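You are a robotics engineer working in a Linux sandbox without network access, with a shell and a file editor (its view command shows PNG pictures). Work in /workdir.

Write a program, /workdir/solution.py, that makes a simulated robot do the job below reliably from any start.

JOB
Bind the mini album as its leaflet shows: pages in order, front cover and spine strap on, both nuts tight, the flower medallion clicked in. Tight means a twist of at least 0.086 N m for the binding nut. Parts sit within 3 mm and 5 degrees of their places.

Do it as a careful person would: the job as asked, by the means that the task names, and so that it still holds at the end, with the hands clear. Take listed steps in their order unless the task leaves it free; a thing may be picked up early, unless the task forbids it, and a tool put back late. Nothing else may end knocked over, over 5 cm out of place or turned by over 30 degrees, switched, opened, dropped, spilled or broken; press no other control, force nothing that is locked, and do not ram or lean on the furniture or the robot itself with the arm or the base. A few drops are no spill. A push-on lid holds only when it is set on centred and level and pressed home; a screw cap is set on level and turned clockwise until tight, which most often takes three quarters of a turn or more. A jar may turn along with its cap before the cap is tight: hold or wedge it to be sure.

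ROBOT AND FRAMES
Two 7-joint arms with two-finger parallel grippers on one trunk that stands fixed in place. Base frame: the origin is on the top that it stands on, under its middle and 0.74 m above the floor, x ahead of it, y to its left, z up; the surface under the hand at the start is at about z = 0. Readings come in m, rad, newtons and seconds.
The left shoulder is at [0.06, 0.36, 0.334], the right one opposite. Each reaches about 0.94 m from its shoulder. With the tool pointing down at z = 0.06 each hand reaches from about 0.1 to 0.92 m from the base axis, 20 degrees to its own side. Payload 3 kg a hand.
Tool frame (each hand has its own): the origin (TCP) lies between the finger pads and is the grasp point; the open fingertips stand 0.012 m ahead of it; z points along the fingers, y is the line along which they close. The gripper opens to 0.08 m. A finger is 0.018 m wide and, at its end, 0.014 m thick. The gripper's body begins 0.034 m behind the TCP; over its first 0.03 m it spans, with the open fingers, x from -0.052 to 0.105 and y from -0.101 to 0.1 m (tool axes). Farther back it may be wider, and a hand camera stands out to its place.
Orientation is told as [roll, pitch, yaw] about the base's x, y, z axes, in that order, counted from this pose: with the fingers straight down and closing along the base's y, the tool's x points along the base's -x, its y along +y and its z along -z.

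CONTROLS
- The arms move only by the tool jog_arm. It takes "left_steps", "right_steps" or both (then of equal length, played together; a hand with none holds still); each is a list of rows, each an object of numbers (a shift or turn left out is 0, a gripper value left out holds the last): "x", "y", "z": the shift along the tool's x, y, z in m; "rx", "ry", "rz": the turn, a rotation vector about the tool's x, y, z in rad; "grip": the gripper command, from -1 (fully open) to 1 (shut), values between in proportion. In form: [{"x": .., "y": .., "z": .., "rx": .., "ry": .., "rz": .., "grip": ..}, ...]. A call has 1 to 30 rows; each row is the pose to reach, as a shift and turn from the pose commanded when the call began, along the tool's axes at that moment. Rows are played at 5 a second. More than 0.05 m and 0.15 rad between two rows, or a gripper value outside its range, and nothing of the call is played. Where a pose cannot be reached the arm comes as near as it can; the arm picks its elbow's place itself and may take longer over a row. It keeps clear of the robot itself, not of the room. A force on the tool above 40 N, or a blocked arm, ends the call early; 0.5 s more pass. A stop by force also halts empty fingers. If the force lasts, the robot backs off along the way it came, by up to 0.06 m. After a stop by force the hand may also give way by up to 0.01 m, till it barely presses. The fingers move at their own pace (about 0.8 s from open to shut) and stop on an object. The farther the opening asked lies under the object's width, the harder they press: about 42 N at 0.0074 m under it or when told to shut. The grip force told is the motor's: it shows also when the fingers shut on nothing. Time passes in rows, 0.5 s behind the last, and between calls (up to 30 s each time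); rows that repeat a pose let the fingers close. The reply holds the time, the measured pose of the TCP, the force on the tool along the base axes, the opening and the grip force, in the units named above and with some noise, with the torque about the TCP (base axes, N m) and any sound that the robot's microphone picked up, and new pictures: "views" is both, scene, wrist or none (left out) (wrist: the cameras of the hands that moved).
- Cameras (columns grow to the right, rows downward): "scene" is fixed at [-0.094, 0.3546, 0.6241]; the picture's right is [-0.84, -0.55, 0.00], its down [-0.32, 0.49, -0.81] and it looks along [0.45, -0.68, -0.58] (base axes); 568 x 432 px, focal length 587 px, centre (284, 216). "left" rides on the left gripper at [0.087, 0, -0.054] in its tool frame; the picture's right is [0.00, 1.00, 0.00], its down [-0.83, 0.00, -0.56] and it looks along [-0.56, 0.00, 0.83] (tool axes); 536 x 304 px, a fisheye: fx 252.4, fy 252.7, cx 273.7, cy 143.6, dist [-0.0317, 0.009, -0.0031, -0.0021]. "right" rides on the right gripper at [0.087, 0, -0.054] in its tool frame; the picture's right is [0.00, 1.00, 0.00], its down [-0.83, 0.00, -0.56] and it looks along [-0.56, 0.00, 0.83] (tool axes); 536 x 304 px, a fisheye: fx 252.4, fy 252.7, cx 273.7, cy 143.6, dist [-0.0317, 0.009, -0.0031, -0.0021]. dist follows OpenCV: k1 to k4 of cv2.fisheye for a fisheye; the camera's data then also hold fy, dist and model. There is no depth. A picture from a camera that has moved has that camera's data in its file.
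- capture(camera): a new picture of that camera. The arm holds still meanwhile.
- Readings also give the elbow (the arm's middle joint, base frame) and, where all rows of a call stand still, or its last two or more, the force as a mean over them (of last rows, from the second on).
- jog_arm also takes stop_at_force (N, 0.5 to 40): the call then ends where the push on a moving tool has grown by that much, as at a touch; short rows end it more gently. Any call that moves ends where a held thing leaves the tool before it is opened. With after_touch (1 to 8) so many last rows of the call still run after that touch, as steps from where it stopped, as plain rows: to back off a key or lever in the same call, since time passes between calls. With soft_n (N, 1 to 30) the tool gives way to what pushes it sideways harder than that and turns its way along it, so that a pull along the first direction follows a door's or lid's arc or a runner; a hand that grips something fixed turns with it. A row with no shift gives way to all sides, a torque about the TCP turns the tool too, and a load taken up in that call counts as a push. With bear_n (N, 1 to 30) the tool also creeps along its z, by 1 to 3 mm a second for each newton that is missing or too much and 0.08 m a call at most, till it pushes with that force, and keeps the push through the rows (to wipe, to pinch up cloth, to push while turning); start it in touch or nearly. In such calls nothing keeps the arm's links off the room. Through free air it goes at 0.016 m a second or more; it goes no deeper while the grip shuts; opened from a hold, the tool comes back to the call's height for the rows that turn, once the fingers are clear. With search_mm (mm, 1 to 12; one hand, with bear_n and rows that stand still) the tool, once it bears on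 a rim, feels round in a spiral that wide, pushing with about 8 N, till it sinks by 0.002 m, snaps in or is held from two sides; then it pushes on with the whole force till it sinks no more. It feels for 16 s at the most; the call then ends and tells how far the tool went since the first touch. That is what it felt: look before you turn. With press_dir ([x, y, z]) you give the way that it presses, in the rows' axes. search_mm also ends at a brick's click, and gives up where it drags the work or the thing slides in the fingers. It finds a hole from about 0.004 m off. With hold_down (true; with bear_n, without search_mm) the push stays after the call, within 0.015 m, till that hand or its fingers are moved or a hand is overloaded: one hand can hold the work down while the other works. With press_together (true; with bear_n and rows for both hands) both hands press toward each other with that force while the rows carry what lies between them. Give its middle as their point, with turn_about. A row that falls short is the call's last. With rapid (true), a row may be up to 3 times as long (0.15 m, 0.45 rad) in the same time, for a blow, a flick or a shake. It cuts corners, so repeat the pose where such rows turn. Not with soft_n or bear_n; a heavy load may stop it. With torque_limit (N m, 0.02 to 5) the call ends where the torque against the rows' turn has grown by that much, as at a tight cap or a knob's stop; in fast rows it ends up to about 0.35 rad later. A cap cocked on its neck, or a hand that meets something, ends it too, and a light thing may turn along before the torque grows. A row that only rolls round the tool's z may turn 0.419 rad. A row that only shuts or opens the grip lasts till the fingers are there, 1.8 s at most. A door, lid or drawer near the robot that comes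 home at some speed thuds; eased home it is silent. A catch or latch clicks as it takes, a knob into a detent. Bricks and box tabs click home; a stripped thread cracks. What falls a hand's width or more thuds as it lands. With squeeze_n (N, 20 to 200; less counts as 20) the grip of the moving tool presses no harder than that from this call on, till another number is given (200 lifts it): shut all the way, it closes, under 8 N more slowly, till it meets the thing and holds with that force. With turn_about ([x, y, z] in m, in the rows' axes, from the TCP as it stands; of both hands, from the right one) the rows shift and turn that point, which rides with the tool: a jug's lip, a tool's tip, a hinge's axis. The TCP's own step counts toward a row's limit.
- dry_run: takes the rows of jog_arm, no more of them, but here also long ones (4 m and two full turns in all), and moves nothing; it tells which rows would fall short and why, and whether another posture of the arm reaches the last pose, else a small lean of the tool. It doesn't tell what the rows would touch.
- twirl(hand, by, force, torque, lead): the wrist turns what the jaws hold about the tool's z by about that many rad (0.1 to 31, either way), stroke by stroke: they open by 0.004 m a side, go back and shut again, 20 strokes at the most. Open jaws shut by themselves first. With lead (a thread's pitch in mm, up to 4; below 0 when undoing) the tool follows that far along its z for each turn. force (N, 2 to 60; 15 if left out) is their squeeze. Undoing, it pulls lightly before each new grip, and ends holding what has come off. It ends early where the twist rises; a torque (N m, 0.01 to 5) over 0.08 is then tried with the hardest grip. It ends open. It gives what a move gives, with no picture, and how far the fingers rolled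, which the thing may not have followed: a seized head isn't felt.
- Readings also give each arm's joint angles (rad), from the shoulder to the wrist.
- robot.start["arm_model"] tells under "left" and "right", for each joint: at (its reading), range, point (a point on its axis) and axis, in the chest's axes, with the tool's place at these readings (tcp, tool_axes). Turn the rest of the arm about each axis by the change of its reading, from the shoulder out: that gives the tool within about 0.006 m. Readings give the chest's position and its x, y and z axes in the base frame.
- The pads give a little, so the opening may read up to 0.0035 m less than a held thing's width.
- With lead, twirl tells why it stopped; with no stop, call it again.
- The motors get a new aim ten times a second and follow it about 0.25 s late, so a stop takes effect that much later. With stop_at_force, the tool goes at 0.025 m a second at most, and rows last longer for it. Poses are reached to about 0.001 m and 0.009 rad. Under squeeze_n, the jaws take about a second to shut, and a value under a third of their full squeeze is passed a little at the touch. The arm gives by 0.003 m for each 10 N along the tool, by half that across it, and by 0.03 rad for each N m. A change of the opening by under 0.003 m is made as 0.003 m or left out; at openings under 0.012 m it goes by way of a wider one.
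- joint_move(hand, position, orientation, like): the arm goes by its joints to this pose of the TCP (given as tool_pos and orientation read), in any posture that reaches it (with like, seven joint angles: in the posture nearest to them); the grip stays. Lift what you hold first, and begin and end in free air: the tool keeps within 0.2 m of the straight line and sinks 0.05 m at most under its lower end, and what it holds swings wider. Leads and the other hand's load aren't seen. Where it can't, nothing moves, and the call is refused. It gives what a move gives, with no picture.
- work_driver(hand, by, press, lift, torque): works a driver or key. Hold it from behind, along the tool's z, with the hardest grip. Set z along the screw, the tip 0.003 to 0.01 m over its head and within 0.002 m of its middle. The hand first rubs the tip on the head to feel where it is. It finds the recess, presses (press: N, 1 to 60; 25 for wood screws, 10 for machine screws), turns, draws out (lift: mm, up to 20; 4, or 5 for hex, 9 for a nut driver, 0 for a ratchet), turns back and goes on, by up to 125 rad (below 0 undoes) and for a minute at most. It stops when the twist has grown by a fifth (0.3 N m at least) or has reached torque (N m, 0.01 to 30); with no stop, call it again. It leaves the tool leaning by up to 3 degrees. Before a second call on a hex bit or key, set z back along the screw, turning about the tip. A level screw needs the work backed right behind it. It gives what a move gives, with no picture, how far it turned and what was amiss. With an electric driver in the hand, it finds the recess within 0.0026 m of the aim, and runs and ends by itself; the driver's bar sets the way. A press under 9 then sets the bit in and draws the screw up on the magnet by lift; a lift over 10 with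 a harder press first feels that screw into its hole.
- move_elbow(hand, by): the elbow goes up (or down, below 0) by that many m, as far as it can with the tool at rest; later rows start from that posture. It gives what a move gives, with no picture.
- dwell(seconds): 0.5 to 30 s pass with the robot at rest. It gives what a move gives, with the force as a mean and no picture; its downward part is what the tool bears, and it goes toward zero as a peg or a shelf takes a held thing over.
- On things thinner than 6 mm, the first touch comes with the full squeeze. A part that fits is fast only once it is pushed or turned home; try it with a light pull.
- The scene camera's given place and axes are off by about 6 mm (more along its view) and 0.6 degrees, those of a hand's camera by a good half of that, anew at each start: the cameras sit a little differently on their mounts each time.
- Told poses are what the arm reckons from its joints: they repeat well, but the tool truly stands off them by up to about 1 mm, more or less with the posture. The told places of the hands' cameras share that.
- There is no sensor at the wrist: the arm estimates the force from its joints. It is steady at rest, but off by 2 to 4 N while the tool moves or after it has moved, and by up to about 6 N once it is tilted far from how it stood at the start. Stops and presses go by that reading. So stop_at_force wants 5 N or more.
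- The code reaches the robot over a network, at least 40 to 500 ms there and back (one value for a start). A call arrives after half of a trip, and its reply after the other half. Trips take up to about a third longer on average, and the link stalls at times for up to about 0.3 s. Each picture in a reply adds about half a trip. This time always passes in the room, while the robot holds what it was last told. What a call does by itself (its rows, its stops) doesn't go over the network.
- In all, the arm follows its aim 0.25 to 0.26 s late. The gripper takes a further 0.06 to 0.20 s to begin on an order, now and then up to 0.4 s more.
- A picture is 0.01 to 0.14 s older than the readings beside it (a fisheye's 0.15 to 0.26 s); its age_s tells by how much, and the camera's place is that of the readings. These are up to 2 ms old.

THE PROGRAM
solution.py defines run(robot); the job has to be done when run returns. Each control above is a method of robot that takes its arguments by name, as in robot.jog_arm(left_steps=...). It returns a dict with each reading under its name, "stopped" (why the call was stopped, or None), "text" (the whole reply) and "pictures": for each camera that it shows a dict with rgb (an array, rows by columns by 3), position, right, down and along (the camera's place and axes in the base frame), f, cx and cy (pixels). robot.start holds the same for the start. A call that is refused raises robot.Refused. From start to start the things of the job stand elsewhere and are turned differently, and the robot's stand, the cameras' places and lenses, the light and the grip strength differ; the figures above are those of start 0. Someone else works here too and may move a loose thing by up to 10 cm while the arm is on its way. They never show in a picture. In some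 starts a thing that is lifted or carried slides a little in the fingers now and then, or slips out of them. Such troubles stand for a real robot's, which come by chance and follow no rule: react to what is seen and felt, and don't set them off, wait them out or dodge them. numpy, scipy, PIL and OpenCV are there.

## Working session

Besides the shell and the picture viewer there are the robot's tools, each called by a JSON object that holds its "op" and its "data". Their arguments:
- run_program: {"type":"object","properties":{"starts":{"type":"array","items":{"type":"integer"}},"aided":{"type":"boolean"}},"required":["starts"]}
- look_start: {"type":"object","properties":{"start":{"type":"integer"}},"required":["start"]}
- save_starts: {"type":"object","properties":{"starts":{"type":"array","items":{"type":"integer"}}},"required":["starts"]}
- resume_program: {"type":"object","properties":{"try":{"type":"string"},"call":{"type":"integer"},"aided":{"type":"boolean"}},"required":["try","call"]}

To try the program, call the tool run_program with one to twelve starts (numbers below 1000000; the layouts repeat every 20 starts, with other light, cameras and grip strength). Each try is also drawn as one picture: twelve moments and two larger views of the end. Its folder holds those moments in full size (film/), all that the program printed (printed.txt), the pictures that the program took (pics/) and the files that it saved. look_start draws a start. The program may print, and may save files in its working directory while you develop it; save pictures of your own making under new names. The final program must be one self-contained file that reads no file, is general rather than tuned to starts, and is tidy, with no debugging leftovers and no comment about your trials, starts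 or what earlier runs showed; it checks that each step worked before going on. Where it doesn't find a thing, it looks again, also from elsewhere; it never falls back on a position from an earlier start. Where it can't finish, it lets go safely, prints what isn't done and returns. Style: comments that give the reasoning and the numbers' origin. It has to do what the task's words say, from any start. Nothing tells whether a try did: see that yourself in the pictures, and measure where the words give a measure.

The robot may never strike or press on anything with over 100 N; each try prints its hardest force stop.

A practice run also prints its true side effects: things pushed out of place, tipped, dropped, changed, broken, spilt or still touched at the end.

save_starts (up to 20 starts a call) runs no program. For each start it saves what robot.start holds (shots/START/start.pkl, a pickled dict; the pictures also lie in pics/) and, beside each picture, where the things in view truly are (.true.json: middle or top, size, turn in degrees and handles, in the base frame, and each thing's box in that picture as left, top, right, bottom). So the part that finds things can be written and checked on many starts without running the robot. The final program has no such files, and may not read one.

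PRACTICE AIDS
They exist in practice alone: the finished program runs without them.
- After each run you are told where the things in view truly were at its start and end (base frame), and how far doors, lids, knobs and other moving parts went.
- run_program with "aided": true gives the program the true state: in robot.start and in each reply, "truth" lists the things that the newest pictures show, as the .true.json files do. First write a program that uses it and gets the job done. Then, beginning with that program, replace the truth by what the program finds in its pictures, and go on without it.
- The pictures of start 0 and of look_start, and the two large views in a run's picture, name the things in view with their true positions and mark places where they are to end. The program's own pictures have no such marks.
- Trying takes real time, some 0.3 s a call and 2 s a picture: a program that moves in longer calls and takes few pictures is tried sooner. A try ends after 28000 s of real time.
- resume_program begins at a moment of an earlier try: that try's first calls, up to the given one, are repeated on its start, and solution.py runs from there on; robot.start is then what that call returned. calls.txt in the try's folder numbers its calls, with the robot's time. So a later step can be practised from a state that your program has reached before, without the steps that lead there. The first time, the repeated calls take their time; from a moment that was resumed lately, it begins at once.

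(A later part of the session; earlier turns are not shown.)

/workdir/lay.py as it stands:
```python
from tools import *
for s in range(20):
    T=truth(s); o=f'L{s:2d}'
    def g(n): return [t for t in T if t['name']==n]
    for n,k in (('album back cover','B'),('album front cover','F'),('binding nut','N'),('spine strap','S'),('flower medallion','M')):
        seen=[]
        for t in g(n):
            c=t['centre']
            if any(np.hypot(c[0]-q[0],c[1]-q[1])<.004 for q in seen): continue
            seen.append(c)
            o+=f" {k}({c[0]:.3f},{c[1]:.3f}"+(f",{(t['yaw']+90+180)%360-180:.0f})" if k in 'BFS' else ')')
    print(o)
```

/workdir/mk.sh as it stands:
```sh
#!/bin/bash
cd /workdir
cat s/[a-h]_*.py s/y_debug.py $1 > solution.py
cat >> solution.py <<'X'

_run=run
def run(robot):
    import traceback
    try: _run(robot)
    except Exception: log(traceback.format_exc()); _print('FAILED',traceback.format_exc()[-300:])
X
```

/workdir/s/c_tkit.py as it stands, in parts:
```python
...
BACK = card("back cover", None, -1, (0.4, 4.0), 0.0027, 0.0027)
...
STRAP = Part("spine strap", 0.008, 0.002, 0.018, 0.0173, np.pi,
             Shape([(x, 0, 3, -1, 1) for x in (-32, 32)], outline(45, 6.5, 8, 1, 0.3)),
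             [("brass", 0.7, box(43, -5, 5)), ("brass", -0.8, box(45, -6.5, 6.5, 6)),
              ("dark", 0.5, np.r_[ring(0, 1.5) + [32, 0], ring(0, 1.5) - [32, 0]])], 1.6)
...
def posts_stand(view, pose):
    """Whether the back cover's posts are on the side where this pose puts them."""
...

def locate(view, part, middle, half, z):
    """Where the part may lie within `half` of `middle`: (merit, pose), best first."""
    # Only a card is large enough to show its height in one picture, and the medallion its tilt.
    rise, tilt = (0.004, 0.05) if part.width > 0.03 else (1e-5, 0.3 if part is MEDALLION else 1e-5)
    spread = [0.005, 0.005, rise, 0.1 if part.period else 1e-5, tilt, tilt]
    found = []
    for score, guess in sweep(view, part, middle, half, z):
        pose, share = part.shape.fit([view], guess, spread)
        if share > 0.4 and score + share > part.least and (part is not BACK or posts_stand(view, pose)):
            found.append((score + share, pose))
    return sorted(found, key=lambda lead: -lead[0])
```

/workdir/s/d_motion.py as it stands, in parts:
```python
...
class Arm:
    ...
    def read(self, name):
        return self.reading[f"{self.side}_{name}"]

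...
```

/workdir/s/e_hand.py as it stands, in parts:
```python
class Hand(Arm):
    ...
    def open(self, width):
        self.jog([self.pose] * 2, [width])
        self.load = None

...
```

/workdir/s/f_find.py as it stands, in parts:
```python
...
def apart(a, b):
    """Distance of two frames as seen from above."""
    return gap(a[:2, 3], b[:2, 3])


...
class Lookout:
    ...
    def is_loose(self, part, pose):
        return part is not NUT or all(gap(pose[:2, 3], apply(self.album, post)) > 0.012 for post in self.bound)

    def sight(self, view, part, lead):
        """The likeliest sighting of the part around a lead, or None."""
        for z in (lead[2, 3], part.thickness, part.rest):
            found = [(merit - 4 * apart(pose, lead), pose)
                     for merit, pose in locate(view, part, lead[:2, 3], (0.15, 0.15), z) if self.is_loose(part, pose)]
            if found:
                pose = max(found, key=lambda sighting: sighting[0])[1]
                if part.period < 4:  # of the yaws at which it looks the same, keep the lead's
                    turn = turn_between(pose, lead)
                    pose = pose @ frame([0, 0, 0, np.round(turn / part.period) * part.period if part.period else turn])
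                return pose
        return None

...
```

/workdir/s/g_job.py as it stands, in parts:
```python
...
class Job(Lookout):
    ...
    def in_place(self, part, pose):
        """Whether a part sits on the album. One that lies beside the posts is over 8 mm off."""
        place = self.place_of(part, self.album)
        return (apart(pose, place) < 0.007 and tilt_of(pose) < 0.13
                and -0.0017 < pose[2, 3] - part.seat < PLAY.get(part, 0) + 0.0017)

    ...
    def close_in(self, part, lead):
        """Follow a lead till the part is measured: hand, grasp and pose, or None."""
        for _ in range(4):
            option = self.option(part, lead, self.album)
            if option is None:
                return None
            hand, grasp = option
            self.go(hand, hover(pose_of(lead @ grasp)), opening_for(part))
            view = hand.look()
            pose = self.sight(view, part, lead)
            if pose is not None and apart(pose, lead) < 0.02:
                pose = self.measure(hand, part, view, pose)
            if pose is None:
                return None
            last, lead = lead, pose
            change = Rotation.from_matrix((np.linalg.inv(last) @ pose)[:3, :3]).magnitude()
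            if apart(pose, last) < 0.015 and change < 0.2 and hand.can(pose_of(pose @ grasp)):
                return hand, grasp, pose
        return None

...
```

```bash
cd /workdir && python - <<'X'
s=open('s/c_tkit.py').read()
s=s.replace('def locate(view, part, middle, half, z):','def locate(view, part, middle, half, z, allowance=0):')
s=s.replace('if share > 0.4 and score + share > part.least and (part is not BACK or posts_stand(view, pose)):\n            found.append((score + share, pose))',
'merit = score + share + allowance\n        if share > 0.4 and merit > part.least and (part is not BACK or posts_stand(view, pose)):\n            found.append((merit, pose))')
open('s/c_tkit.py','w').write(s)
s=open('s/f_find.py').read()
s=s.replace('''        for z in (lead[2, 3], part.thickness, part.rest):
            found = [(merit - 4 * apart(pose, lead), pose)
                     for merit, pose in locate(view, part, lead[:2, 3], (0.15, 0.15), z) if self.is_loose(part, pose)]
''','''        # On the album the strap shows no dark holes, as the posts fill them.
        allowance = 0.4 * (part is STRAP and apart(lead, self.album) < 0.03)
        for z in (lead[2, 3], part.thickness, part.rest):
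            found = [(merit - 4 * apart(pose, lead), pose)
                     for merit, pose in locate(view, part, lead[:2, 3], (0.15, 0.15), z, allowance)
                     if self.is_loose(part, pose)]
''')
open('s/f_find.py','w').write(s)
s=open('s/g_job.py').read()
s=s.replace('''            if pose is not None and apart(pose, lead) < 0.02:
                pose = self.measure''','''            if pose is not None and part is STRAP and self.in_place(part, pose):
                return hand, grasp, pose
            if pose is not None and apart(pose, lead) < 0.02:
                pose = self.measure''')
open('s/g_job.py','w').write(s)
X
./mk.sh s/z_1.py && python -c "import solution" && python lay.py
```

```text
L 0 B(0.261,-0.221,-173) F(0.429,-0.251,2) N(0.224,-0.385) N(0.225,-0.431) S(0.203,-0.059,25) M(0.224,-0.105)
L 1 B(0.266,-0.117,168) F(0.434,-0.126,2) N(0.178,-0.249) N(0.207,-0.284) S(0.234,0.051,7) M(0.241,0.001)
L 2 B(0.163,-0.083,-4) F(0.308,-0.121,0) N(0.105,-0.170) N(0.117,-0.218) S(0.163,0.062,21) M(0.181,0.016)
L 3 B(0.271,-0.089,-24) F(0.435,-0.128,0) N(0.273,-0.221) N(0.284,-0.286) S(0.303,0.081,-7) M(0.297,0.031)
L 4 B(0.245,-0.128,13) F(0.433,-0.161,3) N(0.292,-0.248) N(0.293,-0.298) S(0.162,0.034,28) M(0.186,-0.010)
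L 5 B(0.189,-0.060,-12) F(0.321,-0.150,2) N(0.108,-0.160) N(0.097,-0.195) S(0.134,0.087,-3) M(0.132,0.037)
L 6 B(0.201,-0.082,29) F(0.381,-0.111,2) N(0.210,-0.233) N(0.190,-0.278) S(0.222,0.081,-10) M(0.213,0.032)
L 7 B(0.232,-0.121,-2) F(0.370,-0.138,-2) S(0.214,0.071,-36) M(0.185,0.030)
L 8 B(0.240,-0.078,8) F(0.370,-0.152,3) S(0.199,0.094,-3) M(0.197,0.044)
L 9 B(0.231,-0.104,73) F(0.384,-0.116,-2) N(0.250,-0.224) N(0.245,-0.305) S(0.202,0.106,-26) M(0.180,0.061)
L10 B(0.259,-0.169,2) F(0.409,-0.157,0) N(0.214,-0.291) N(0.240,-0.334) S(0.263,-0.023,21) M(0.281,-0.070)
L11 B(0.187,-0.067,-25) F(0.364,-0.093,-1) S(0.165,0.085,8) M(0.172,0.035)
L12 B(0.128,-0.079,-108) F(0.327,-0.072,-1) S(0.188,0.117,-20) M(0.171,0.070)
L13 B(0.179,-0.071,-162) F(0.377,-0.065,2) N(0.143,-0.167) N(0.110,-0.225) S(0.203,0.090,-26) M(0.181,0.046)
L14 B(0.230,-0.324,-94) F(0.427,-0.340,-3) N(0.223,-0.507) N(0.219,-0.536) S(0.244,-0.139,27) M(0.267,-0.183)
L15 B(0.292,-0.173,-5) F(0.437,-0.164,0) N(0.197,-0.255) N(0.204,-0.305) S(0.153,-0.031,4) M(0.166,-0.071)
L16 B(0.278,-0.112,-9) F(0.431,-0.164,4) N(0.300,-0.232) N(0.280,-0.277) S(0.247,0.048,4) M(0.243,-0.015)
L17 B(0.283,-0.132,1) F(0.423,-0.160,3) N(0.300,-0.224) N(0.274,-0.267) S(0.184,0.007,-14) M(0.172,-0.042)
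L18 B(0.232,-0.115,8) F(0.361,-0.073,-1) N(0.203,-0.205) N(0.210,-0.254) S(0.182,0.072,17) M(0.197,0.025)
L19 B(0.159,-0.081,10) F(0.326,-0.154,-4) N(0.123,-0.171) N(0.119,-0.221) S(0.170,0.124,-20) M(0.153,0.077)
```

{"op": "run_program", "data": {"starts": [18], "aided": true}}

```text
start 18: the program ran to its end; ended at 920 s after 585 calls; force stops 0; side effects: none; picture: runs/033_start18/film.png
truly, at the start (base frame, m): album back cover middle [0.232, -0.115, 0.012], turned -82.0 degrees; album page middle [0.357, -0.249, 0.017], turned -91.0 degrees; album page middle [0.366, 0.103, 0.017], turned -91.0 degrees; album page middle [0.359, -0.161, 0.017], turned -91.0 degrees; album page middle [0.363, 0.015, 0.017], turned -91.0 degrees; album front cover middle [0.361, -0.073, 0.018], turned -91.0 degrees; spine strap middle [0.182, 0.072, 0.021], turned -73.0 degrees; binding nut middle [0.203, -0.205, 0.014], turned 97.0 degrees; binding nut middle [0.21, -0.254, 0.014], turned 97.0 degrees; flower medallion middle [0.197, 0.025, 0.02], turned -73.0 degrees; album leaflet middle [0.546, -0.056, 0.133], turned -90.0 degrees; brush glue middle [0.395, 0.22, 0.068], turned -90.0 degrees; navy card back middle [0.402, 0.29, 0.019], turned -90.0 degrees; inked core middle [0.33, 0.22, 0.02], turned -90.0 degrees; right layer board middle [0.325, 0.255, 0.022], turned -90.0 degrees; page board middle [0.361, -0.073, 0.008], turned -91.0 degrees
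truly, at the end (base frame, m): album back cover middle [0.237, 0.002, 0.012], turned 112.0 degrees; album page middle [0.237, 0.002, 0.004], turned 112.0 degrees; album page middle [0.237, 0.002, 0.007], turned 112.0 degrees; album page middle [0.236, 0.002, 0.009], turned 112.0 degrees; album page middle [0.237, 0.002, 0.012], turned 112.0 degrees; album front cover middle [0.237, 0.002, 0.014], turned 112.0 degrees; spine strap middle [0.245, -0.017, 0.02], turned 113.0 degrees; binding nut middle [0.215, -0.029, 0.023], turned -73.0 degrees; binding nut middle [0.21, -0.254, 0.014], turned 97.0 degrees; flower medallion middle [0.19, 0.041, 0.02], turned -69.0 degrees; page board middle [0.363, -0.073, 0.008], turned -91.0 degrees; nut board middle [0.206, -0.229, 0.004], turned -83.0 degrees; trim board middle [0.181, 0.065, 0.008], turned -68.0 degrees; glass cabochon middle [0.25, 0.22, 0.018], turned -90.0 degrees; album leaflet middle [0.546, -0.056, 0.133], turned -90.0 degrees; inked core middle [0.33, 0.22, 0.02], turned -90.0 degrees
FAILED ~~~~^^^^^^^^^^^^^^^^^^^^^^^^^^^^^^^^^^^^^^^^^^^
    return self._answer()
           ~~~~~~~~~~~~^^
Refused: row 1 steps farther than a row can; nothing moved
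```

```bash
cd /workdir && grep -v "^  v0\|^sight\|^triang" runs/033_start18/log.txt | cut -c1-200 | sed -n 8,200p
```

```text
front cover [[361.3, -72.7, 17.8, -24.1]]
spine strap [[181.6, 72.6, 18.0, 299.0], [199.4, 77.8, 18.0, 319.3], [357.0, -227.5, 18.0, 3118.2]]
flower medallion [[196.0, 25.1, 23.6, -0.0], [328.5, 219.8, 23.6, 0.0]]
binding nut [[203.2, -204.6, 20.0, -0.0], [209.1, -253.6, 20.0, -0.0], [324.8, 197.7, 20.0, -0.0], [256.7, 261.2, 20.0, 0.0]]
CHECKPOINT survey 126.2
measure red page [357.0, -248.4, 18.5, -27.9, 0.0, 0.0] ('T', [357.0, -249.0, 17.0], -17, 0, [16.0, 19.0])
see_load red page held [3.8, 0.5, -7.0, -1.6, 2.5, 7.4] at [357.1, -247.9, 18.3, -29.7, -1.5, 0.4] share 0.95 ('T', [357.0, -248.0, 17.0], -35, 0, [16.0, 19.0])
see_album [230.6, -114.8, 136.1] share 0.90 ('T', [232.0, -115.0, 12.0], 140, 0, [0.0, 24.0])
see_load red page held [3.7, 0.4, -7.0, -2.6, 4.7, 6.1] at [241.6, -21.9, 57.9, 135.4, 7.7, 8.1] share 0.97 ('T', [242.0, -22.0, 57.0], 140, 1, [55.0, 59.0])
see_load red page held [3.6, 0.5, -6.8, -1.0, 4.5, 6.1] at [229.8, -114.8, 42.3, 138.0, 0.5, 3.1] share 0.97 ('T', [230.0, -115.0, 41.0], 140, 0, [40.0, 42.0])
see_load red page held [3.5, 0.5, -6.7, -3.0, 8.4, 9.6] at [231.1, -115.2, 21.2, 136.9, 6.4, 5.6] share 0.95 ('T', [231.0, -116.0, 20.0], 140, 0, [18.0, 21.0])
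see_load red page held [3.5, 0.4, -6.6, -4.2, 8.8, 9.1] at [230.6, -114.8, 14.9, 135.7, 6.8, 5.2] share 0.95 ('T', [231.0, -115.0, 13.0], 140, 0, [12.0, 15.0])
measure red page [230.7, -115.1, 5.2, 136.4, 0.0, 0.0] ('T', [231.0, -115.0, 4.0], 140, 0, [3.0, 6.0])
CHECKPOINT red 192.8
measure green page [365.7, 103.5, 18.0, -26.7, 0.0, 0.0] ('T', [366.0, 103.0, 17.0], -17, 0, [16.0, 19.0])
see_load green page held [3.9, 0.4, -6.7, -4.4, 3.1, -4.5] at [365.7, 104.3, 18.5, -27.4, -1.9, -2.5] share 0.95 ('T', [366.0, 104.0, 17.0], -17, 0, [16.0, 19.0])
see_album [230.9, -115.5, 137.8] share 1.00 ('T', [231.0, -116.0, 12.0], 140, 0, [0.0, 24.0])
see_load green page held [3.9, 0.4, -6.7, -5.1, 2.8, -1.9] at [241.4, -22.5, 58.1, 132.9, 2.8, -1.9] share 0.97 ('T', [241.0, -23.0, 57.0], 140, 0, [55.0, 58.0])
see_load green page held [3.8, 0.3, -6.6, -5.3, 3.9, -2.1] at [230.7, -114.8, 42.2, 141.7, 3.9, -0.1] share 0.97 ('T', [231.0, -115.0, 4.0], 140, 0, [3.0, 6.0])
see_load green page held [3.8, 0.5, -6.7, -3.3, 5.2, 0.2] at [230.7, -115.3, 21.0, 137.7, -1.8, 2.2] share 0.95 ('T', [231.0, -115.0, 4.0], 140, 0, [3.0, 6.0])
see_load green page held [3.9, 0.6, -6.7, -3.4, 5.4, -0.6] at [230.8, -115.4, 14.6, 137.6, -1.6, 1.5] share 0.97 ('T', [231.0, -115.0, 4.0], 140, 0, [3.0, 6.0])
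measure green page [230.5, -115.8, 7.9, 137.6, 0.0, 0.0] ('T', [231.0, -116.0, 7.0], 140, 0, [6.0, 8.0])
CHECKPOINT green 251.6
measure yellow page [359.0, -160.4, 18.5, -26.5, 0.0, 0.0] ('T', [359.0, -161.0, 17.0], -17, 0, [16.0, 19.0])
see_load yellow page held [3.7, 0.4, -7.6, -0.2, -3.5, 0.3] at [359.5, -159.8, 18.2, -33.2, -2.5, 0.3] share 1.00 ('T', [359.0, -160.0, 17.0], -35, 0, [16.0, 19.0])
see_album [230.4, -116.1, 138.6] share 1.00 ('T', [231.0, -116.0, 12.0], 140, 0, [0.0, 24.0])
see_load yellow page held [3.5, 0.6, -7.4, 1.3, -1.1, 2.8] at [241.5, -22.6, 57.9, 134.3, 0.9, -1.2] share 1.00 ('T', [242.0, -23.0, 57.0], 140, 0, [55.0, 58.0])
see_load yellow page held [3.7, 0.6, -7.5, 1.0, -3.1, 1.8] at [230.5, -116.1, 42.4, 134.1, -1.1, -2.2] share 1.00 ('T', [231.0, -116.0, 7.0], 140, 0, [6.0, 8.0])
  JOG False row 6 (left hand): the force on the tool changed by as much [227.1, -117.8, 28.6, 135.3, 6.6, 2.7] [227.3, -117.6, 33.5, 141.0, 8.0, 4.0] [-0.4, 0.5, 1.4] []
see_load yellow page held [3.7, 0.6, -7.4, 0.1, -3.6, 0.9] at [230.8, -116.5, 26.0, 132.1, 5.4, 4.9] share 1.00 ('T', [231.0, -116.0, 4.0], 140, 0, [3.0, 6.0])
see_load yellow page held [3.8, 0.5, -7.6, -0.5, -3.8, 1.1] at [230.4, -115.4, 21.5, 142.5, 0.2, -0.9] share 1.00 ('T', [230.0, -116.0, 20.0], 140, 0, [19.0, 22.0])
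see_load yellow page held [3.5, 0.6, -7.3, -0.7, -2.1, 1.5] at [230.4, -115.2, 14.0, 142.3, 1.9, -0.5] share 0.97 ('T', [230.0, -115.0, 4.0], 140, 0, [3.0, 6.0])
measure yellow page [230.8, -115.5, 10.3, 143.2, 0.0, 0.0] ('T', [231.0, -116.0, 9.0], 140, 0, [8.0, 11.0])
CHECKPOINT yellow 320.0
measure purple page [363.3, 15.5, 18.2, -26.6, 0.0, 0.0] ('T', [363.0, 15.0, 17.0], -17, 0, [16.0, 19.0])
see_load purple page held [3.8, 0.4, -6.7, -3.5, -5.7, -5.5] at [363.6, 16.5, 18.3, -31.5, 0.3, -1.5] share 0.95 ('T', [364.0, 16.0, 17.0], -35, 0, [16.0, 19.0])
see_album [230.6, -115.7, 143.3] share 0.88 ('T', [230.0, -115.0, 12.0], 140, 0, [0.0, 24.0])
see_load purple page held [3.8, 0.4, -6.9, -1.8, -5.3, -7.1] at [241.0, -22.9, 58.3, 136.2, -7.3, -7.1] share 0.95 ('T', [241.0, -23.0, 57.0], 140, 0, [56.0, 59.0])
see_load purple page held [3.7, 0.5, -6.7, -2.9, -4.5, -5.2] at [229.8, -115.4, 42.6, 137.1, -4.5, -0.2] share 0.97 ('T', [230.0, -115.0, 4.0], 140, 0, [3.0, 6.0])
see_load purple page held [3.6, 0.5, -6.6, -2.0, -4.2, -5.7] at [230.5, -115.9, 22.5, 146.0, 2.8, -5.7] share 0.95 ('T', [230.0, -116.0, 4.0], 140, 0, [3.0, 6.0])
see_load purple page held [3.8, 0.4, -6.8, -2.0, -5.9, -6.1] at [230.6, -115.5, 16.6, 146.0, 1.1, -6.1] share 0.95 ('T', [231.0, -116.0, 4.0], 140, 0, [3.0, 6.0])
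measure purple page [230.4, -115.7, 12.9, 144.6, 0.0, 0.0] ('T', [231.0, -116.0, 4.0], 140, 0, [3.0, 6.0])
CHECKPOINT purple 378.1
measure front cover [361.2, -72.5, 18.8, -26.5, 0.0, 0.0] ('T', [361.0, -73.0, 18.0], -17, 0, [16.0, 19.0])
see_load front cover held [4.1, 0.5, -6.8, -3.4, -1.3, -4.4] at [361.3, -71.7, 18.8, -26.4, -1.3, -0.4] share 0.94 ('T', [361.0, -72.0, 18.0], -17, 0, [16.0, 19.0])
see_album [230.4, -115.9, 147.0] share 1.00 ('T', [231.0, -116.0, 12.0], 157, 0, [0.0, 24.0])
see_load front cover held [4.0, 0.4, -6.8, -4.6, -0.0, -2.3] at [241.1, -23.0, 58.8, 137.4, -5.0, -3.3] share 0.97 ('T', [241.0, -23.0, 57.0], 140, 0, [56.0, 59.0])
see_load front cover held [4.0, 0.4, -6.8, -4.3, 0.7, -2.2] at [230.3, -116.0, 43.4, 137.7, -4.3, -3.2] share 0.94 ('T', [230.0, -116.0, 42.0], 140, 0, [40.0, 44.0])
see_load front cover held [4.0, 0.5, -6.8, -3.2, 0.6, -2.7] at [230.3, -115.5, 22.4, 146.8, -5.4, -3.7] share 0.94 ('T', [230.0, -116.0, 21.0], 157, 0, [19.0, 23.0])
see_load front cover held [3.9, 0.5, -6.7, -3.0, 1.6, -1.0] at [230.1, -115.4, 19.5, 147.0, -4.5, -2.0] share 0.94 ('T', [230.0, -116.0, 18.0], 157, 0, [16.0, 20.0])
see_load front cover held [3.9, 0.4, -6.6, -3.2, 1.6, -1.7] at [230.5, -116.0, 21.0, 146.8, -0.4, 0.3] share 0.88 ('T', [231.0, -117.0, 19.0], 157, 0, [18.0, 21.0])
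see_load front cover held [4.0, 0.5, -6.7, -3.6, 1.9, -0.1] at [230.4, -115.6, 19.3, 146.4, -3.1, -2.1] share 0.91 ('T', [231.0, -116.0, 18.0], 157, 0, [16.0, 20.0])
measure front cover [230.7, -115.5, 15.5, 146.6, 0.0, 0.0] ('T', [231.0, -116.0, 14.0], 157, 0, [13.0, 16.0])
CHECKPOINT front 453.7
measure spine strap [181.3, 73.0, 18.0, 300.1, -0.0, -0.0] ('T', [182.0, 72.0, 21.0], 297, 0, [16.0, 25.0])
see_load spine strap held [-0.5, 0.5, -13.4, -2.9, -5.1, 2.9] at [180.8, 73.1, 18.0, 292.1, -2.1, -0.1] share 0.90 ('T', [182.0, 73.0, 21.0], 297, 0, [16.0, 25.0])
see_album [230.6, -115.9, 146.8] share 0.94 ('T', [230.0, -116.0, 12.0], 157, 0, [0.0, 24.0])
see_load spine strap held [-0.5, 0.5, -13.0, -2.9, -5.1, 2.9] at [237.1, -23.1, 52.0, 139.7, -13.2, -0.1] share 0.80 ('T', [238.0, -23.0, 54.0], 140, 0, [50.0, 59.0])
see_load spine strap held [-0.5, 0.5, -16.3, -2.6, 78.9, 2.9] at [227.2, -95.1, 39.0, 140.3, 81.9, -0.1] share 0.75 ('T', [228.0, -95.0, 44.0], 140, 0, [40.0, 49.0])
see_load spine strap held [-0.5, 0.5, -16.4, -2.6, 78.9, 2.9] at [227.8, -94.9, 20.9, 152.9, -22.4, 3.2] share 0.80 ('T', [228.0, -95.0, 26.0], 157, 4, [18.0, 34.0])
see_load spine strap held [-0.5, 0.5, -16.2, -2.6, 78.9, 2.9] at [227.4, -94.6, 18.9, 151.2, 25.6, 3.2] share 0.80 ('T', [228.0, -95.0, 24.0], 157, 4, [16.0, 32.0])
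see_load spine strap held [-0.5, 0.5, -17.0, -2.6, 78.9, 2.9] at [227.1, -95.5, 17.1, 156.3, -6.3, 3.2] share 0.70 ('T', [228.0, -96.0, 23.0], 157, 4, [15.0, 31.0])
CHECKPOINT strap 527.3
measure binding nut [202.5, -204.0, 20.0, 0.0, -0.0, 0.0] ('T', [203.0, -205.0, 14.0], -3019, 0, [8.0, 20.0])
see_load binding nut held [0.4, 0.5, -4.0, -2.0, -4.2, -6.9] at [202.6, -203.2, 20.0, 0.0, -0.2, 0.1] share 0.77 ('T', [203.0, -204.0, 14.0], -3002, 0, [8.0, 20.0])
see_album [231.9, -115.9, 147.1] share 0.78 ('T', [231.0, -116.0, 12.0], 157, 0, [0.0, 24.0])
see_load binding nut held [0.4, 0.5, -4.3, -2.0, -4.2, -6.9] at [250.5, -117.6, 61.5, -120.9, -4.5, -9.0] share 0.62 ('T', [251.0, -118.0, 55.0], -3124, 0, [50.0, 61.0])
see_load binding nut held [0.5, 0.5, -7.8, -2.0, -4.2, -6.9] at [260.1, -90.3, 48.9, -120.0, -0.1, 2.2] share 0.85 ('T', [261.0, -91.0, 47.0], -3124, 0, [41.0, 52.0])
see_load binding nut held [0.5, 0.4, -12.6, -2.0, -4.2, -6.9] at [260.2, -90.0, 27.7, -121.0, -1.3, 2.1] share 0.69 ('T', [260.0, -90.0, 30.0], -2950, 0, [24.0, 36.0])
measure binding nut [259.5, -89.6, 34.2, -121.0, -0.0, 0.0] ('T', [260.0, -90.0, 28.0], -2950, 0, [23.0, 34.0])
CHECKPOINT nut0 582.0
see_album [232.1, -115.2, 159.5] share 0.81 ('T', [232.0, -116.0, 12.0], 157, 0, [0.0, 24.0])
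S (33.4, 0.0151, 13.9, -0.09, 34.5) (1.8, -0.14) 
S (33.1, 0.0151, 13.4, -0.11, 34.3) (1.3, -0.04) (-83.0, -13.0, 0.028)
S (33.6, 0.0149, 15.3, -0.06, 33.7) (1.1, -0.08) 
S (33.2, 0.0149, 14.9, -0.02, 34.1) (2.5, -0.04) (-85.0, -126.0, 0.028)
S (33.1, 0.0149, 13.0, -0.19, 34.4) (2.2, -0.12) 
S (33.4, 0.0149, 16.9, -0.2, 33.3) (2.9, -0.17) (-86.0, 119.0, 0.028)
S (33.1, 0.0147, 14.0, -0.18, 33.9) (1.9, -0.18) 
S (33.3, 0.0149, 15.2, -0.02, 33.8) (1.4, -0.01) (-87.0, 4.0, 0.027)
S (33.7, 0.0151, 15.9, -0.09, 34.3) (1.8, -0.12) 
S (33.5, 0.0151, 14.9, -0.23, 33.7) (1.0, -0.16) (-87.0, -110.0, 0.027)
CHECKPOINT n0_67 659.4
see_album [230.9, -111.3, 61.2] share 0.81 ('T', [230.0, -112.0, 12.0], 52, 0, [0.0, 24.0])
S (33.0, 0.0147, 11.4, 0.01, 33.5) (-0.2, -0.03) 
S (33.1, 0.0149, 11.4, -0.04, 34.0) (-0.3, 0.02) (-88.0, 137.0, 0.027)
S (33.3, 0.0149, 11.5, -0.04, 34.3) (-0.5, -0.05) 
S (33.8, 0.0149, 14.8, -0.12, 33.7) (0.9, -0.17) (-88.0, 22.0, 0.027)
S (33.9, 0.0149, 14.7, 0.04, 34.4) (0.6, 0.03) 
S (33.0, 0.0149, 14.2, -0.16, 34.5) (1.8, -0.22) (-89.0, -93.0, 0.026)
S (33.4, 0.0149, 12.2, -0.02, 34.2) (0.6, -0.05) 
S (33.5, 0.0151, 14.2, -0.16, 33.6) (2.0, -0.19) (-90.0, 152.0, 0.026)
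S (34.1, 0.0149, 14.8, -0.03, 34.5) (0.6, -0.08) 
S (33.2, 0.0151, 13.2, 0.01, 34.4) (1.6, -0.05) (-91.0, 38.0, 0.026)
CHECKPOINT n0_68 736.9
see_album [230.5, -108.2, -7.9] share 0.72 ('T', [230.0, -109.0, 12.0], -17, 0, [0.0, 24.0])
S (33.2, 0.0149, 13.3, -0.14, 34.2) (1.0, -0.11) 
S (33.3, 0.0149, 14.1, -0.13, 33.9) (1.5, -0.11) (-92.0, -76.0, 0.026)
S (33.5, 0.0149, 14.8, -0.12, 34.3) (1.7, -0.11) 
S (33.3, 0.0149, 13.2, 0.01, 34.4) (0.2, -0.15) (-93.0, 169.0, 0.025)
S (33.4, 0.0147, 13.9, 0.04, 34.7) (1.0, 0.02) 
S (33.2, 0.0149, 13.5, -0.09, 34.2) (1.9, -0.06) (-93.0, 53.0, 0.025)
S (33.1, 0.0149, 12.9, 0.02, 34.5) (0.8, 0.1) 
S (33.3, 0.0149, 13.5, 0.02, 33.8) (0.4, -0.05) (-94.0, -62.0, 0.025)
S (33.4, 0.0151, 13.4, -0.04, 34.0) (1.0, -0.15) 
S (33.4, 0.0149, 13.2, -0.02, 34.5) (1.0, 0.05) (-94.0, -176.0, 0.025)
CHECKPOINT n0_69 813.7
see_album [229.3, -105.3, -62.0] share 0.69 ('T', [229.0, -106.0, 12.0], -70, 0, [0.0, 24.0])
S (33.6, 0.0147, 13.2, -0.04, 33.8) (1.5, 0.0) 
S (33.7, 0.0149, 16.0, 0.03, 33.9) (1.0, -0.05) (-95.0, 70.0, 0.024)
S (33.3, 0.0149, 13.5, -0.07, 33.9) (1.0, 0.19) 
S (33.3, 0.0149, 13.7, -0.07, 34.1) (1.4, -0.19) (-98.0, -46.0, 0.024)
S (33.3, 0.0149, 14.5, -0.05, 34.1) (2.3, -0.05) 
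S (33.5, 0.0147, 13.0, -0.06, 33.5) (0.8, -0.04) (-99.0, -162.0, 0.024)
S (33.6, 0.0147, 16.6, 0.01, 34.4) (1.8, -0.07) 
S (34.0, 0.0149, 15.8, 0.05, 33.7) (1.1, 0.08) (-100.0, 81.0, 0.023)
S (32.9, 0.0149, 12.8, 0.02, 33.9) (0.0, -0.02) 
S (33.2, 0.0147, 12.6, 0.11, 34.3) (0.7, -0.07) (164.0, -24.0, 0.023)
CHECKPOINT n0_70 891.5
see_album [222.4, -51.4, -1850.1] share 0.81 ('T', [222.0, -51.0, 12.0], -1850, 0, [0.0, 24.0])
see_album [222.3, -51.7, -1850.6] share 0.84 ('T', [222.0, -51.0, 12.0], -1850, 0, [0.0, 24.0])
S (32.8, 0.0149, 12.8, -0.02, 34.2) (0.4, -0.09) (110.0, -78.0, 0.023)
  JOG False row 5 (left hand): the held thing left the tool; the comman [235.1, -88.1, 27.2, -2345.3, 4.0, 1.0] [233.5, -88.3, 27.9, -1850.0, 2.0, 5.0] [-0.6, 0.9, 2.0] []
Traceback (most recent call last):
  File "solution.py", line 1234, in run
    try: _run(robot)
         ~~~~^^^^^^^
  File "solution.py", line 1226, in run
    for n in (10,10,10,10,4): strokes(J,n); checkpoint(J,'n%d_%d'%(i,COUNT[0]))
                              ~~~~~~~^^^^^
  File "solution.py", line 1209, in strokes
    hand.jog([P(-SECTOR)]*3,[None,.024]); b=(hand.read('contact_force')[2],hand.read('moment')[2])
    ~~~~~~~~^^^^^^^^^^^^^^^^^^^^^^^^^^^^
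  File "solution.py", line 1188, in jog
    r=_jog(self,poses,grips,**o)
  File "solution.py", line 572, in jog
    self.reading = self.robot.jog_arm(**{self.side + "_steps": rows}, **options)
                   ~~~~~~~~~~~~~~~~~~^^^^^^^^^^^^^^^^^^^^^^^^^^^^^^^^^^^^^^^^^^^
Refused: row 1 steps farther than a row can; nothing moved
```

View /workdir/runs/033_start18/film.png

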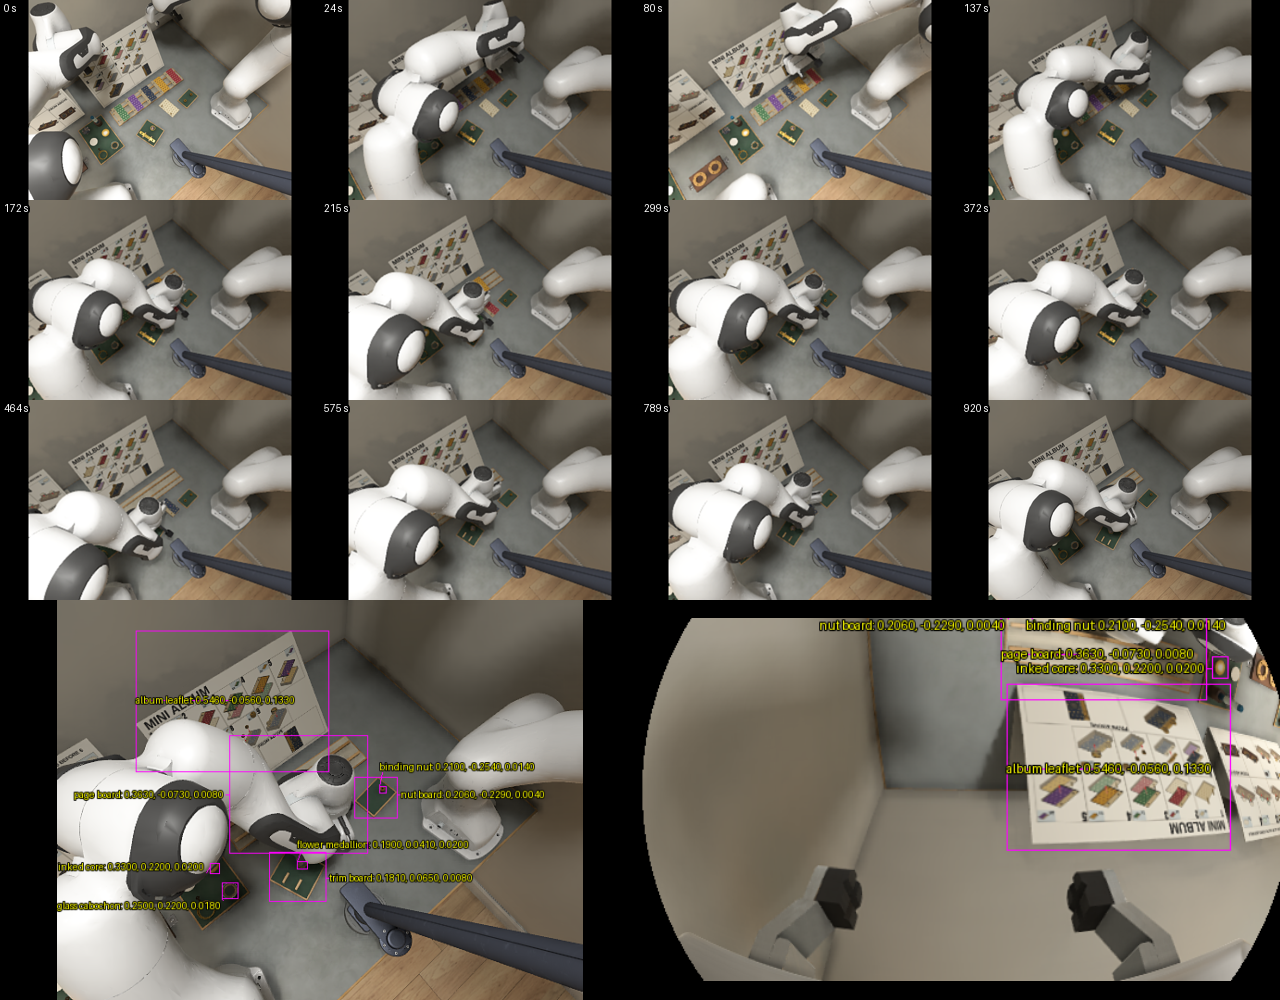

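```bash
cd /workdir && ls runs | awk -F_ '{print $1}' | uniq -c | tr '\n' ' '; ls src; for r in 008 009 010 011 012 013 014; do for d in runs/${r}_*; do echo "== $d $(wc -l < $d/printed.txt) $(ls $d | grep -c .)"; done; done
```

```text
      1 002       1 003       1 005       1 006       1 007       1 008       1 009       1 010       1 011       1 012       1 013       1 014       4 015       1 016       1 017       1 018       8 019       1 020       9 021       1 022       1 023       1 024       1 025       1 026       1 027       1 028       1 029       1 030       1 031       1 032       1 033 G.py
c_z_old.py
cam0.py
d1.py
e1.py
e2.py
e3.py
e4.py
f_job_old.py
ik0.py
lib0.py
lib1.py
motion0.py
r1.py
r2.py
z_d2.py
z_d3.py
z_d4.py
== runs/008_start18 11 11
== runs/009_start18 11 7
== runs/010_start18 15 7
== runs/011_start18 8 8
== runs/012_start18 11 5
== runs/013_start18 47 13
== runs/014_start18 23 9
```

```bash
cd /workdir && grep -l "squeeze_n" runs/0[01]*/solution.py | tr '\n' ' '; grep -n "v04[0-9]\|v05[0-9]\|v06[0-6]" runs/033_start18/log.txt | cut -c1-130
```

```text
runs/005_start18/solution.py runs/006_start18/solution.py runs/007_start18/solution.py runs/009_start18/solution.py runs/010_start18/solution.py runs/011_start18/solution.py runs/012_start18/solution.py runs/013_start18/solution.py runs/014_start18/solution.py 95:  v040 t376 left [226.0, -116.4, 65.2, 140.0, 0.0, -7.0] q3 0.56 open 0.072 F [0.4, 0.6, 0.5]
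99:  v041 t382 left [357.0, -73.2, 65.0, -30.0, -16.0, 10.0] q3 0.53 open 0.072 F [-1.3, 1.5, 1.4]
102:  v042 t394 left [357.2, -72.1, 25.6, -23.0, 0.0, 4.0] q3 0.48 open 0.0571 F [0.0, 0.7, 1.7]
104:  v043 t401 left [237.2, -24.0, 65.5, 142.0, -5.0, -1.0] q3 0.56 open 0.0571 F [-0.1, 0.6, 2.0]
107:  v044 t407 left [226.4, -117.0, 50.1, 142.0, -5.0, -1.0] q3 0.52 open 0.0571 F [-0.9, 1.8, 1.5]
109:  v045 t415 left [226.4, -116.6, 29.2, 150.0, -6.0, -1.0] q3 0.47 open 0.0571 F [-0.5, 0.5, 0.2]
111:  v046 t424 left [226.3, -116.5, 26.2, 150.0, -6.0, -1.0] q3 0.46 open 0.0571 F [-0.3, 0.7, 0.3]
113:  v047 t434 left [226.7, -117.0, 27.6, 150.0, -2.0, 2.0] q3 0.46 open 0.0571 F [0.2, 0.8, 5.3]
115:  v048 t443 left [226.5, -116.7, 26.0, 150.0, -5.0, -2.0] q3 0.45 open 0.0571 F [0.8, 0.9, 2.3]
117:  v049 t452 left [226.0, -116.3, 65.3, 141.0, -5.0, -2.0] q3 0.56 open 0.072 F [-0.6, 0.6, 1.8]
121:  v050 t459 left [182.0, 73.3, 71.2, 295.0, 2.0, -2.0] q3 0.78 open 0.021 F [-0.7, -0.1, 1.4]
123:  v051 t464 left [196.2, 24.9, 71.5, 295.0, 2.0, -2.0] q3 0.64 open 0.021 F [-0.6, 1.4, 1.9]
127:  v052 t476 left [181.5, 72.8, 31.4, 295.0, 3.0, -3.0] q3 0.09 open 0.0069 F [-0.7, 1.6, 2.9]
129:  v053 t483 left [237.6, -23.5, 65.0, 145.0, 3.0, -3.0] q3 0.43 open 0.0069 F [-1.3, 1.3, 0.6]
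132:  v054 t489 left [227.8, -95.4, 55.3, 145.0, 3.0, -3.0] q3 0.39 open 0.0069 F [-0.9, 0.7, 0.1]
134:  v055 t497 left [227.2, -95.7, 37.3, 154.0, -75.0, 0.0] q3 0.25 open 0.0069 F [-0.4, 1.3, 0.3]
136:  v056 t507 left [226.8, -95.4, 35.0, 154.0, -75.0, 0.0] q3 0.25 open 0.0069 F [0.0, 0.4, 1.9]
138:  v057 t516 left [226.5, -96.2, 34.1, 154.0, -75.0, 0.0] q3 0.24 open 0.0069 F [-0.1, 0.9, 1.6]
140:  v058 t525 left [226.8, -95.8, 71.5, 145.0, 0.0, -7.0] q3 0.40 open 0.0218 F [-0.4, -0.1, 0.2]
143:  v059 t531 left [202.5, -203.8, 65.5, -9.0, -4.0, 0.0] q3 0.42 open 0.0298 F [0.7, 1.0, 1.7]
145:  v060 t535 left [202.6, -154.5, 65.9, -9.0, -4.0, 0.0] q3 0.42 open 0.0298 F [-1.3, 0.0, 3.4]
149:  v061 t546 left [202.2, -203.7, 24.0, 2.0, 4.0, 7.0] q3 0.36 open 0.0151 F [-1.2, 2.7, 2.3]
151:  v062 t554 left [250.0, -118.1, 65.8, -119.0, 0.0, -2.0] q3 0.45 open 0.0151 F [0.0, -0.2, 1.5]
154:  v063 t560 left [259.6, -90.8, 56.7, -118.0, 4.0, 9.0] q3 0.43 open 0.0151 F [0.0, 0.2, 1.6]
156:  v064 t567 left [259.7, -90.4, 40.3, -119.0, 3.0, 9.0] q3 0.39 open 0.0151 F [-0.8, 0.3, 1.2]
158:  v065 t576 left [259.2, -89.9, 78.1, -127.0, 0.0, -3.0] q3 0.47 open 0.03 F [-0.4, 1.8, 1.8]
160:  v066 t580 left [265.8, -40.7, 77.4, -127.0, 0.0, -3.0] q3 0.48 open 0.03 F [-0.4, 0.7, 0.8]
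```

```bash
cd /workdir && for r in 011 012 014; do echo "== $r"; cut -c1-260 runs/${r}_start18/printed.txt; awk '/^def run/,0' runs/${r}_start18/solution.py | cut -c1-220 | head -40; done
```

```text
== 011
l [ 0.2608 -0.0898  0.0388] e [-0.3 -0.2  0.1] [3. 3. 1.] F [1.4 1.  2. ] None 214.8
l [ 0.2608 -0.0898  0.0325] e [-0.2 -0.4  0.3] [3. 3. 1.] F [1.2 0.3 1.8] None 216.0
[ 0.9  1.9 17.5] [ 0.2616 -0.0913  0.0322] 34.2 0.0151 [(0.01, np.float64(0.302), -99.0, 7.0), (-0.08, np.float64(0.1), -100.0, -5.0), (-0.01, np.float64(-0.096), -100.0, -16.0), (-0.08, np.float64(-0.299), -100.0, -28.0), (0.04, np.float64(-0.496), -100.0, -3
[-0.2 -1.5 14.1] [ 0.2615 -0.0914  0.0318] 34.6 0.0151 [(-0.04, np.float64(0.302), -100.0, -50.0), (0.04, np.float64(0.101), -100.0, -61.0), (0.08, np.float64(-0.098), -100.0, -73.0), (-0.12, np.float64(-0.3), -100.0, -84.0), (0.01, np.float64(-0.497), -100.0,
[-1.  -0.3 16.5] [ 0.2616 -0.0914  0.0319] 33.8 0.0149 [(-0.12, np.float64(0.304), -101.0, -106.0), (-0.07, np.float64(0.098), -101.0, -118.0), (-0.15, np.float64(-0.1), -101.0, -129.0), (-0.12, np.float64(-0.295), -101.0, -140.0), (0.04, np.float64(-0.498), -
[-0.2 -1.  14. ] [ 0.2614 -0.0917  0.0316] 33.9 0.0149 [(-0.06, np.float64(0.302), -101.0, -161.0), (0.03, np.float64(0.1), -101.0, -172.0), (-0.07, np.float64(-0.101), -101.0, 177.0), (-0.06, np.float64(-0.3), -101.0, 166.0), (-0.18, np.float64(-0.503), -101.
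[-1.7  5.9 19.6] [ 0.2608 -0.0899  0.032 ] 33.6 0.0149 [(-0.06, np.float64(0.3), -101.0, 143.0), (-0.05, np.float64(0.099), -101.0, 131.0), (-0.06, np.float64(-0.098), -101.0, 120.0), (-0.16, np.float64(-0.297), -101.0, 109.0), (-0.15, np.float64(-0.499), -101
[ 0.3  1.2 10.5] [ 0.2613 -0.0904  0.0306] 34.1 0.0151 [(0.05, np.float64(0.302), -101.0, 86.0), (0.14, np.float64(0.103), -101.0, 75.0), (0.06, np.float64(-0.098), -102.0, 66.0), (-0.03, np.float64(-0.297), -107.0, 57.0), (-0.04, np.float64(-0.499), -107.0, 5
def run(robot):
    st=dict(robot.start); R=Arm(robot,'right',st); L=Arm(robot,'left',st)
    def tr(): return [(t['centre'],t['yaw']) for t in st['truth'] if t['name'] in('binding nut','album back cover') and t['centre'][1]>-0.2]
    xy=np.array([0.2608,-0.0898]); L.cp=np.r_[xy,0.0388]; L.cR=down(-0.2)
    by=np.radians(-9); z=0.0325
    L.go(np.r_[xy,0.0388],down(by+0.5)); L.go(np.r_[xy,z]); L.cap('deep')
    done=False
    for s in range(8):
        L.jog([{'grip':1}],squeeze_n=200)
        L.go(np.r_[xy,z-0.006],step=0.003,say=False)
        out=[]
        for j in range(1,6):
            rep=L.go(np.r_[xy,z-0.006],down(by+0.5-0.2*j),say=False,hold=2)
            out.append((st['left_moment'][2],round(st['left_orientation'][2]-by,3),*[t[1] for t in tr()]))
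        print(L.F,L.p,st['left_finger_force'],st['left_opening'],out,tr())
        L.go(np.r_[xy,z],say=False); L.jog([{'grip':gripval(0.024)}])
        if abs(tr()[0][1]+99)>7: break
        L.go(np.r_[xy,z],down(by+0.5),say=False)
    L.cap('a')
== 012
0.03 free turned 0.031 Mz -0.14 -0.11 Fz 3.1 2.6 [-101.0, 98.0] [-101.0, 98.0] stopped in row 2 (left hand): the torque grew by the amount asked; the commanded pose is now the measured one []
0.06 free turned 0.545 Mz 0.12 -0.11 Fz 2.0 0.7 [-101.0, 98.0] [-101.0, 98.0]  []
0.1 free turned 0.55 Mz 0.04 -0.01 Fz 0.9 1.4 [-101.0, 98.0] [-101.0, 98.0]  []
0.06 0.006 turned 0.002 Mz -0.08 0.03 Fz 15.9 0.8 [-101.0, 98.0] [-98.0, 97.0] stopped in row 2 (left hand): the torque grew by the amount asked; the commanded pose is now the measured one []
0.06 0.007 turned 0.104 Mz -0.05 0.06 Fz 20.4 3.4 [-98.0, 97.0] [-97.0, 91.0] stopped in row 3 (left hand): the torque grew by the amount asked; the commanded pose is now the measured one []
0.1 0.007 turned 0.08 Mz -0.1 0.05 Fz 21.4 1.4 [-97.0, 91.0] [-97.0, 90.0] stopped in row 3 (left hand): the torque grew by the amount asked; the commanded pose is now the measured one []
0.14 0.007 turned 0.52 Mz 0.07 -0.08 Fz 19.8 2.3 [-96.0, 90.0] [-96.0, 72.0] stopped in row 11 (left hand): the torque grew by the amount asked; the commanded pose is now the measured one []
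0.18 0.007 turned 0.544 Mz -0.01 0.03 Fz 17.8 12.6 [-96.0, 72.0] [-101.0, 67.0]  []
0.24 0.007 turned 0.544 Mz 0.02 0.08 Fz 20.0 11.4 [-101.0, 67.0] [-106.0, 61.0]  []
0.3 0.007 turned 0.539 Mz 0.08 0.22 Fz 20.4 11.9 [-106.0, 60.0] [-110.0, 56.0]  []
0.4 0.007 turned 0.544 Mz -0.07 -0.05 Fz 20.6 11.9 [-112.0, 54.0] [-115.0, 50.0]  []
def run(robot):
    st=dict(robot.start); R=Arm(robot,'right',st); L=Arm(robot,'left',st)
    def tr(): return [t['yaw'] for t in st['truth'] if t['name'] in('binding nut','album back cover') and t['centre'][1]>-0.2]
    xy=np.array([0.2608,-0.0898]); z=0.0325; by=np.radians(-9); L.cp=np.r_[xy,z]; L.cR=down(by+0.5)
    def trial(lim,ang,press,free=False):
        by=np.radians(tr()[0]+90)
        d=np.array([*xy,z])-L.p; L.go(L.cp+d,down(by+0.45),say=False)
        if not free:
            L.jog([{'grip':1}],squeeze_n=200); L.go(L.cp-[0,0,press],step=0.003,say=False)
        y0=st['left_orientation'][2]; m0=st['left_moment'][2]; F0=L.F[2]; t0=tr()
        n=int(ang/0.05)
        rep=L.jog([{'rz':0.05*(j+1)} for j in range(n)],torque_limit=lim)
        print(lim,'free' if free else press,'turned',round(y0-st['left_orientation'][2],3),'Mz',m0,st['left_moment'][2],'Fz',F0,L.F[2],t0,tr(),(rep['stopped'] or '')[:150],[k for k in rep if 'sound' in k or 'heard' in k]
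        if rep['stopped']: L.sync()
        else: L.cR=L.cR@Rot.from_rotvec([0,0,0.05*n]).as_matrix()
        if not free:
            L.go(np.r_[L.cp[:2],z],say=False); L.jog([{'grip':gripval(0.024)}])
    for lim in [0.03,0.06,0.1]: trial(lim,0.6,0,True)
    trial(0.06,0.3,0.006)
    for lim in [0.06,0.1,0.14,0.18,0.24,0.3,0.4]: trial(lim,0.6,0.007)
== 014
0.041 0.0409 2.3 [([0.22, -0.101, 0.021], 0, [0.014, 0.028])] []
0.0395 0.04 2.4 [([0.22, -0.101, 0.021], 0, [0.014, 0.028])] []
0.038 0.0397 6.7 [([0.22, -0.102, 0.021], 0, [0.014, 0.028])] []
0.0365 0.0394 9.9 [([0.221, -0.102, 0.021], 0, [0.014, 0.028])] []
0.035 0.0393 12.4 [([0.22, -0.102, 0.021], 0, [0.014, 0.028])] []
0.0335 0.0391 18.3 [([0.221, -0.102, 0.021], 1, [0.014, 0.028])] []
0.032 0.0389 20.6 [([0.221, -0.102, 0.021], 2, [0.014, 0.028])] []
0.0305 0.0382 21.9 [([0.221, -0.102, 0.02], 0, [0.013, 0.027])] ['heard: snap']
0.029 0.0381 27.7 [([0.221, -0.102, 0.02], 0, [0.013, 0.027])] []
0.0275 0.0381 29.7 [([0.221, -0.102, 0.02], 0, [0.013, 0.027])] []
0.026 0.0381 35.5 [([0.221, -0.102, 0.02], 0, [0.013, 0.027])] []
l [ 0.22   -0.1013  0.05  ] e [ 0.6 -0.3 -0.3] [ 4. -2. -3.] F [-0.1  0.9  1.7] None 455.0
l [ 0.22   -0.1013  0.03  ] e [ 0.3 -0.3 -0.1] [ 5. -0. -3.] F [-0.9  0.3  1.9] None 457.4
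 grip 0 0.0246 17.7 None
l [ 0.22   -0.1013  0.031 ] e [ 0.  -0.2 -0.3] [ 4.  0. -3.] F [-0.7  0.6  0.6] None 460.4
[([0.223, -0.094, 0.013], 0), ([0.22, -0.102, 0.02], 0)]
l [ 0.22   -0.1013  0.032 ] e [ 0.1 -0.3 -0.7] [ 4.  0. -3.] F [-1.   0.7  0.8] None 461.6
[([0.223, -0.094, 0.013], 0), ([0.22, -0.102, 0.021], 0)]
l [ 0.22   -0.1013  0.033 ] e [-0.1 -0.2 -0.5] [ 3. -1. -3.] F [-0.8  1.2  1. ] None 462.8
[([0.223, -0.094, 0.014], 0), ([0.22, -0.102, 0.022], 0)]
l [ 0.22   -0.1013  0.03  ] e [ 0.4 -0.2  0.2] [ 3. -1. -3.] F [-0.3  1.4  3.8] None 464.0
 grip 0.04 0.0405 0.2 None
l [ 0.22   -0.1013  0.05  ] e [0.  0.  0.1] [ 3. -1. -3.] F [-0.3  0.8  0.5] None 466.6
def run(robot):
    st=dict(robot.start); R=Arm(robot,'right',st); L=Arm(robot,'left',st)
    def tr(): return [(t['centre'],t['tilt'],t['foot_top_z']) for t in st['truth'] if t['name'] in('flower medallion',)]
    h=np.array([0.2200,-0.1013]); by=np.radians(-26); L.cp=np.array([0.2195,-0.1017,0.05]); L.cR=down(by-np.pi/2)
    L.go(np.r_[h,0.046],grip=gripval(0.004),hold=4,say=False); L.cap('p0')
    for z in np.arange(0.041,0.026,-0.0015):
        rep=L.go(np.r_[h,z],say=False); print(round(z,4),L.p[2],L.F[2],tr(),[l for l in rep['text'].split('\n') if not l.startswith(('left','right','chest','time','stops'))])
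        if L.F[2]>31: break
    L.go(np.r_[h,0.05],grip=gripval(0.04)); L.cap('p1')
    L.go(np.r_[h,0.03],step=0.005); L.grip(0,1,squeeze_n=20)
    for z in [0.031,0.032,0.033]: L.go(np.r_[h,z]); print([(t['centre'],t['tilt']) for t in st['truth'] if t['name'] in('flower medallion','album back cover')])
    L.go(np.r_[h,0.03]); L.grip(0.04,1); L.go(np.r_[h,0.05]); L.cap('p2')
```

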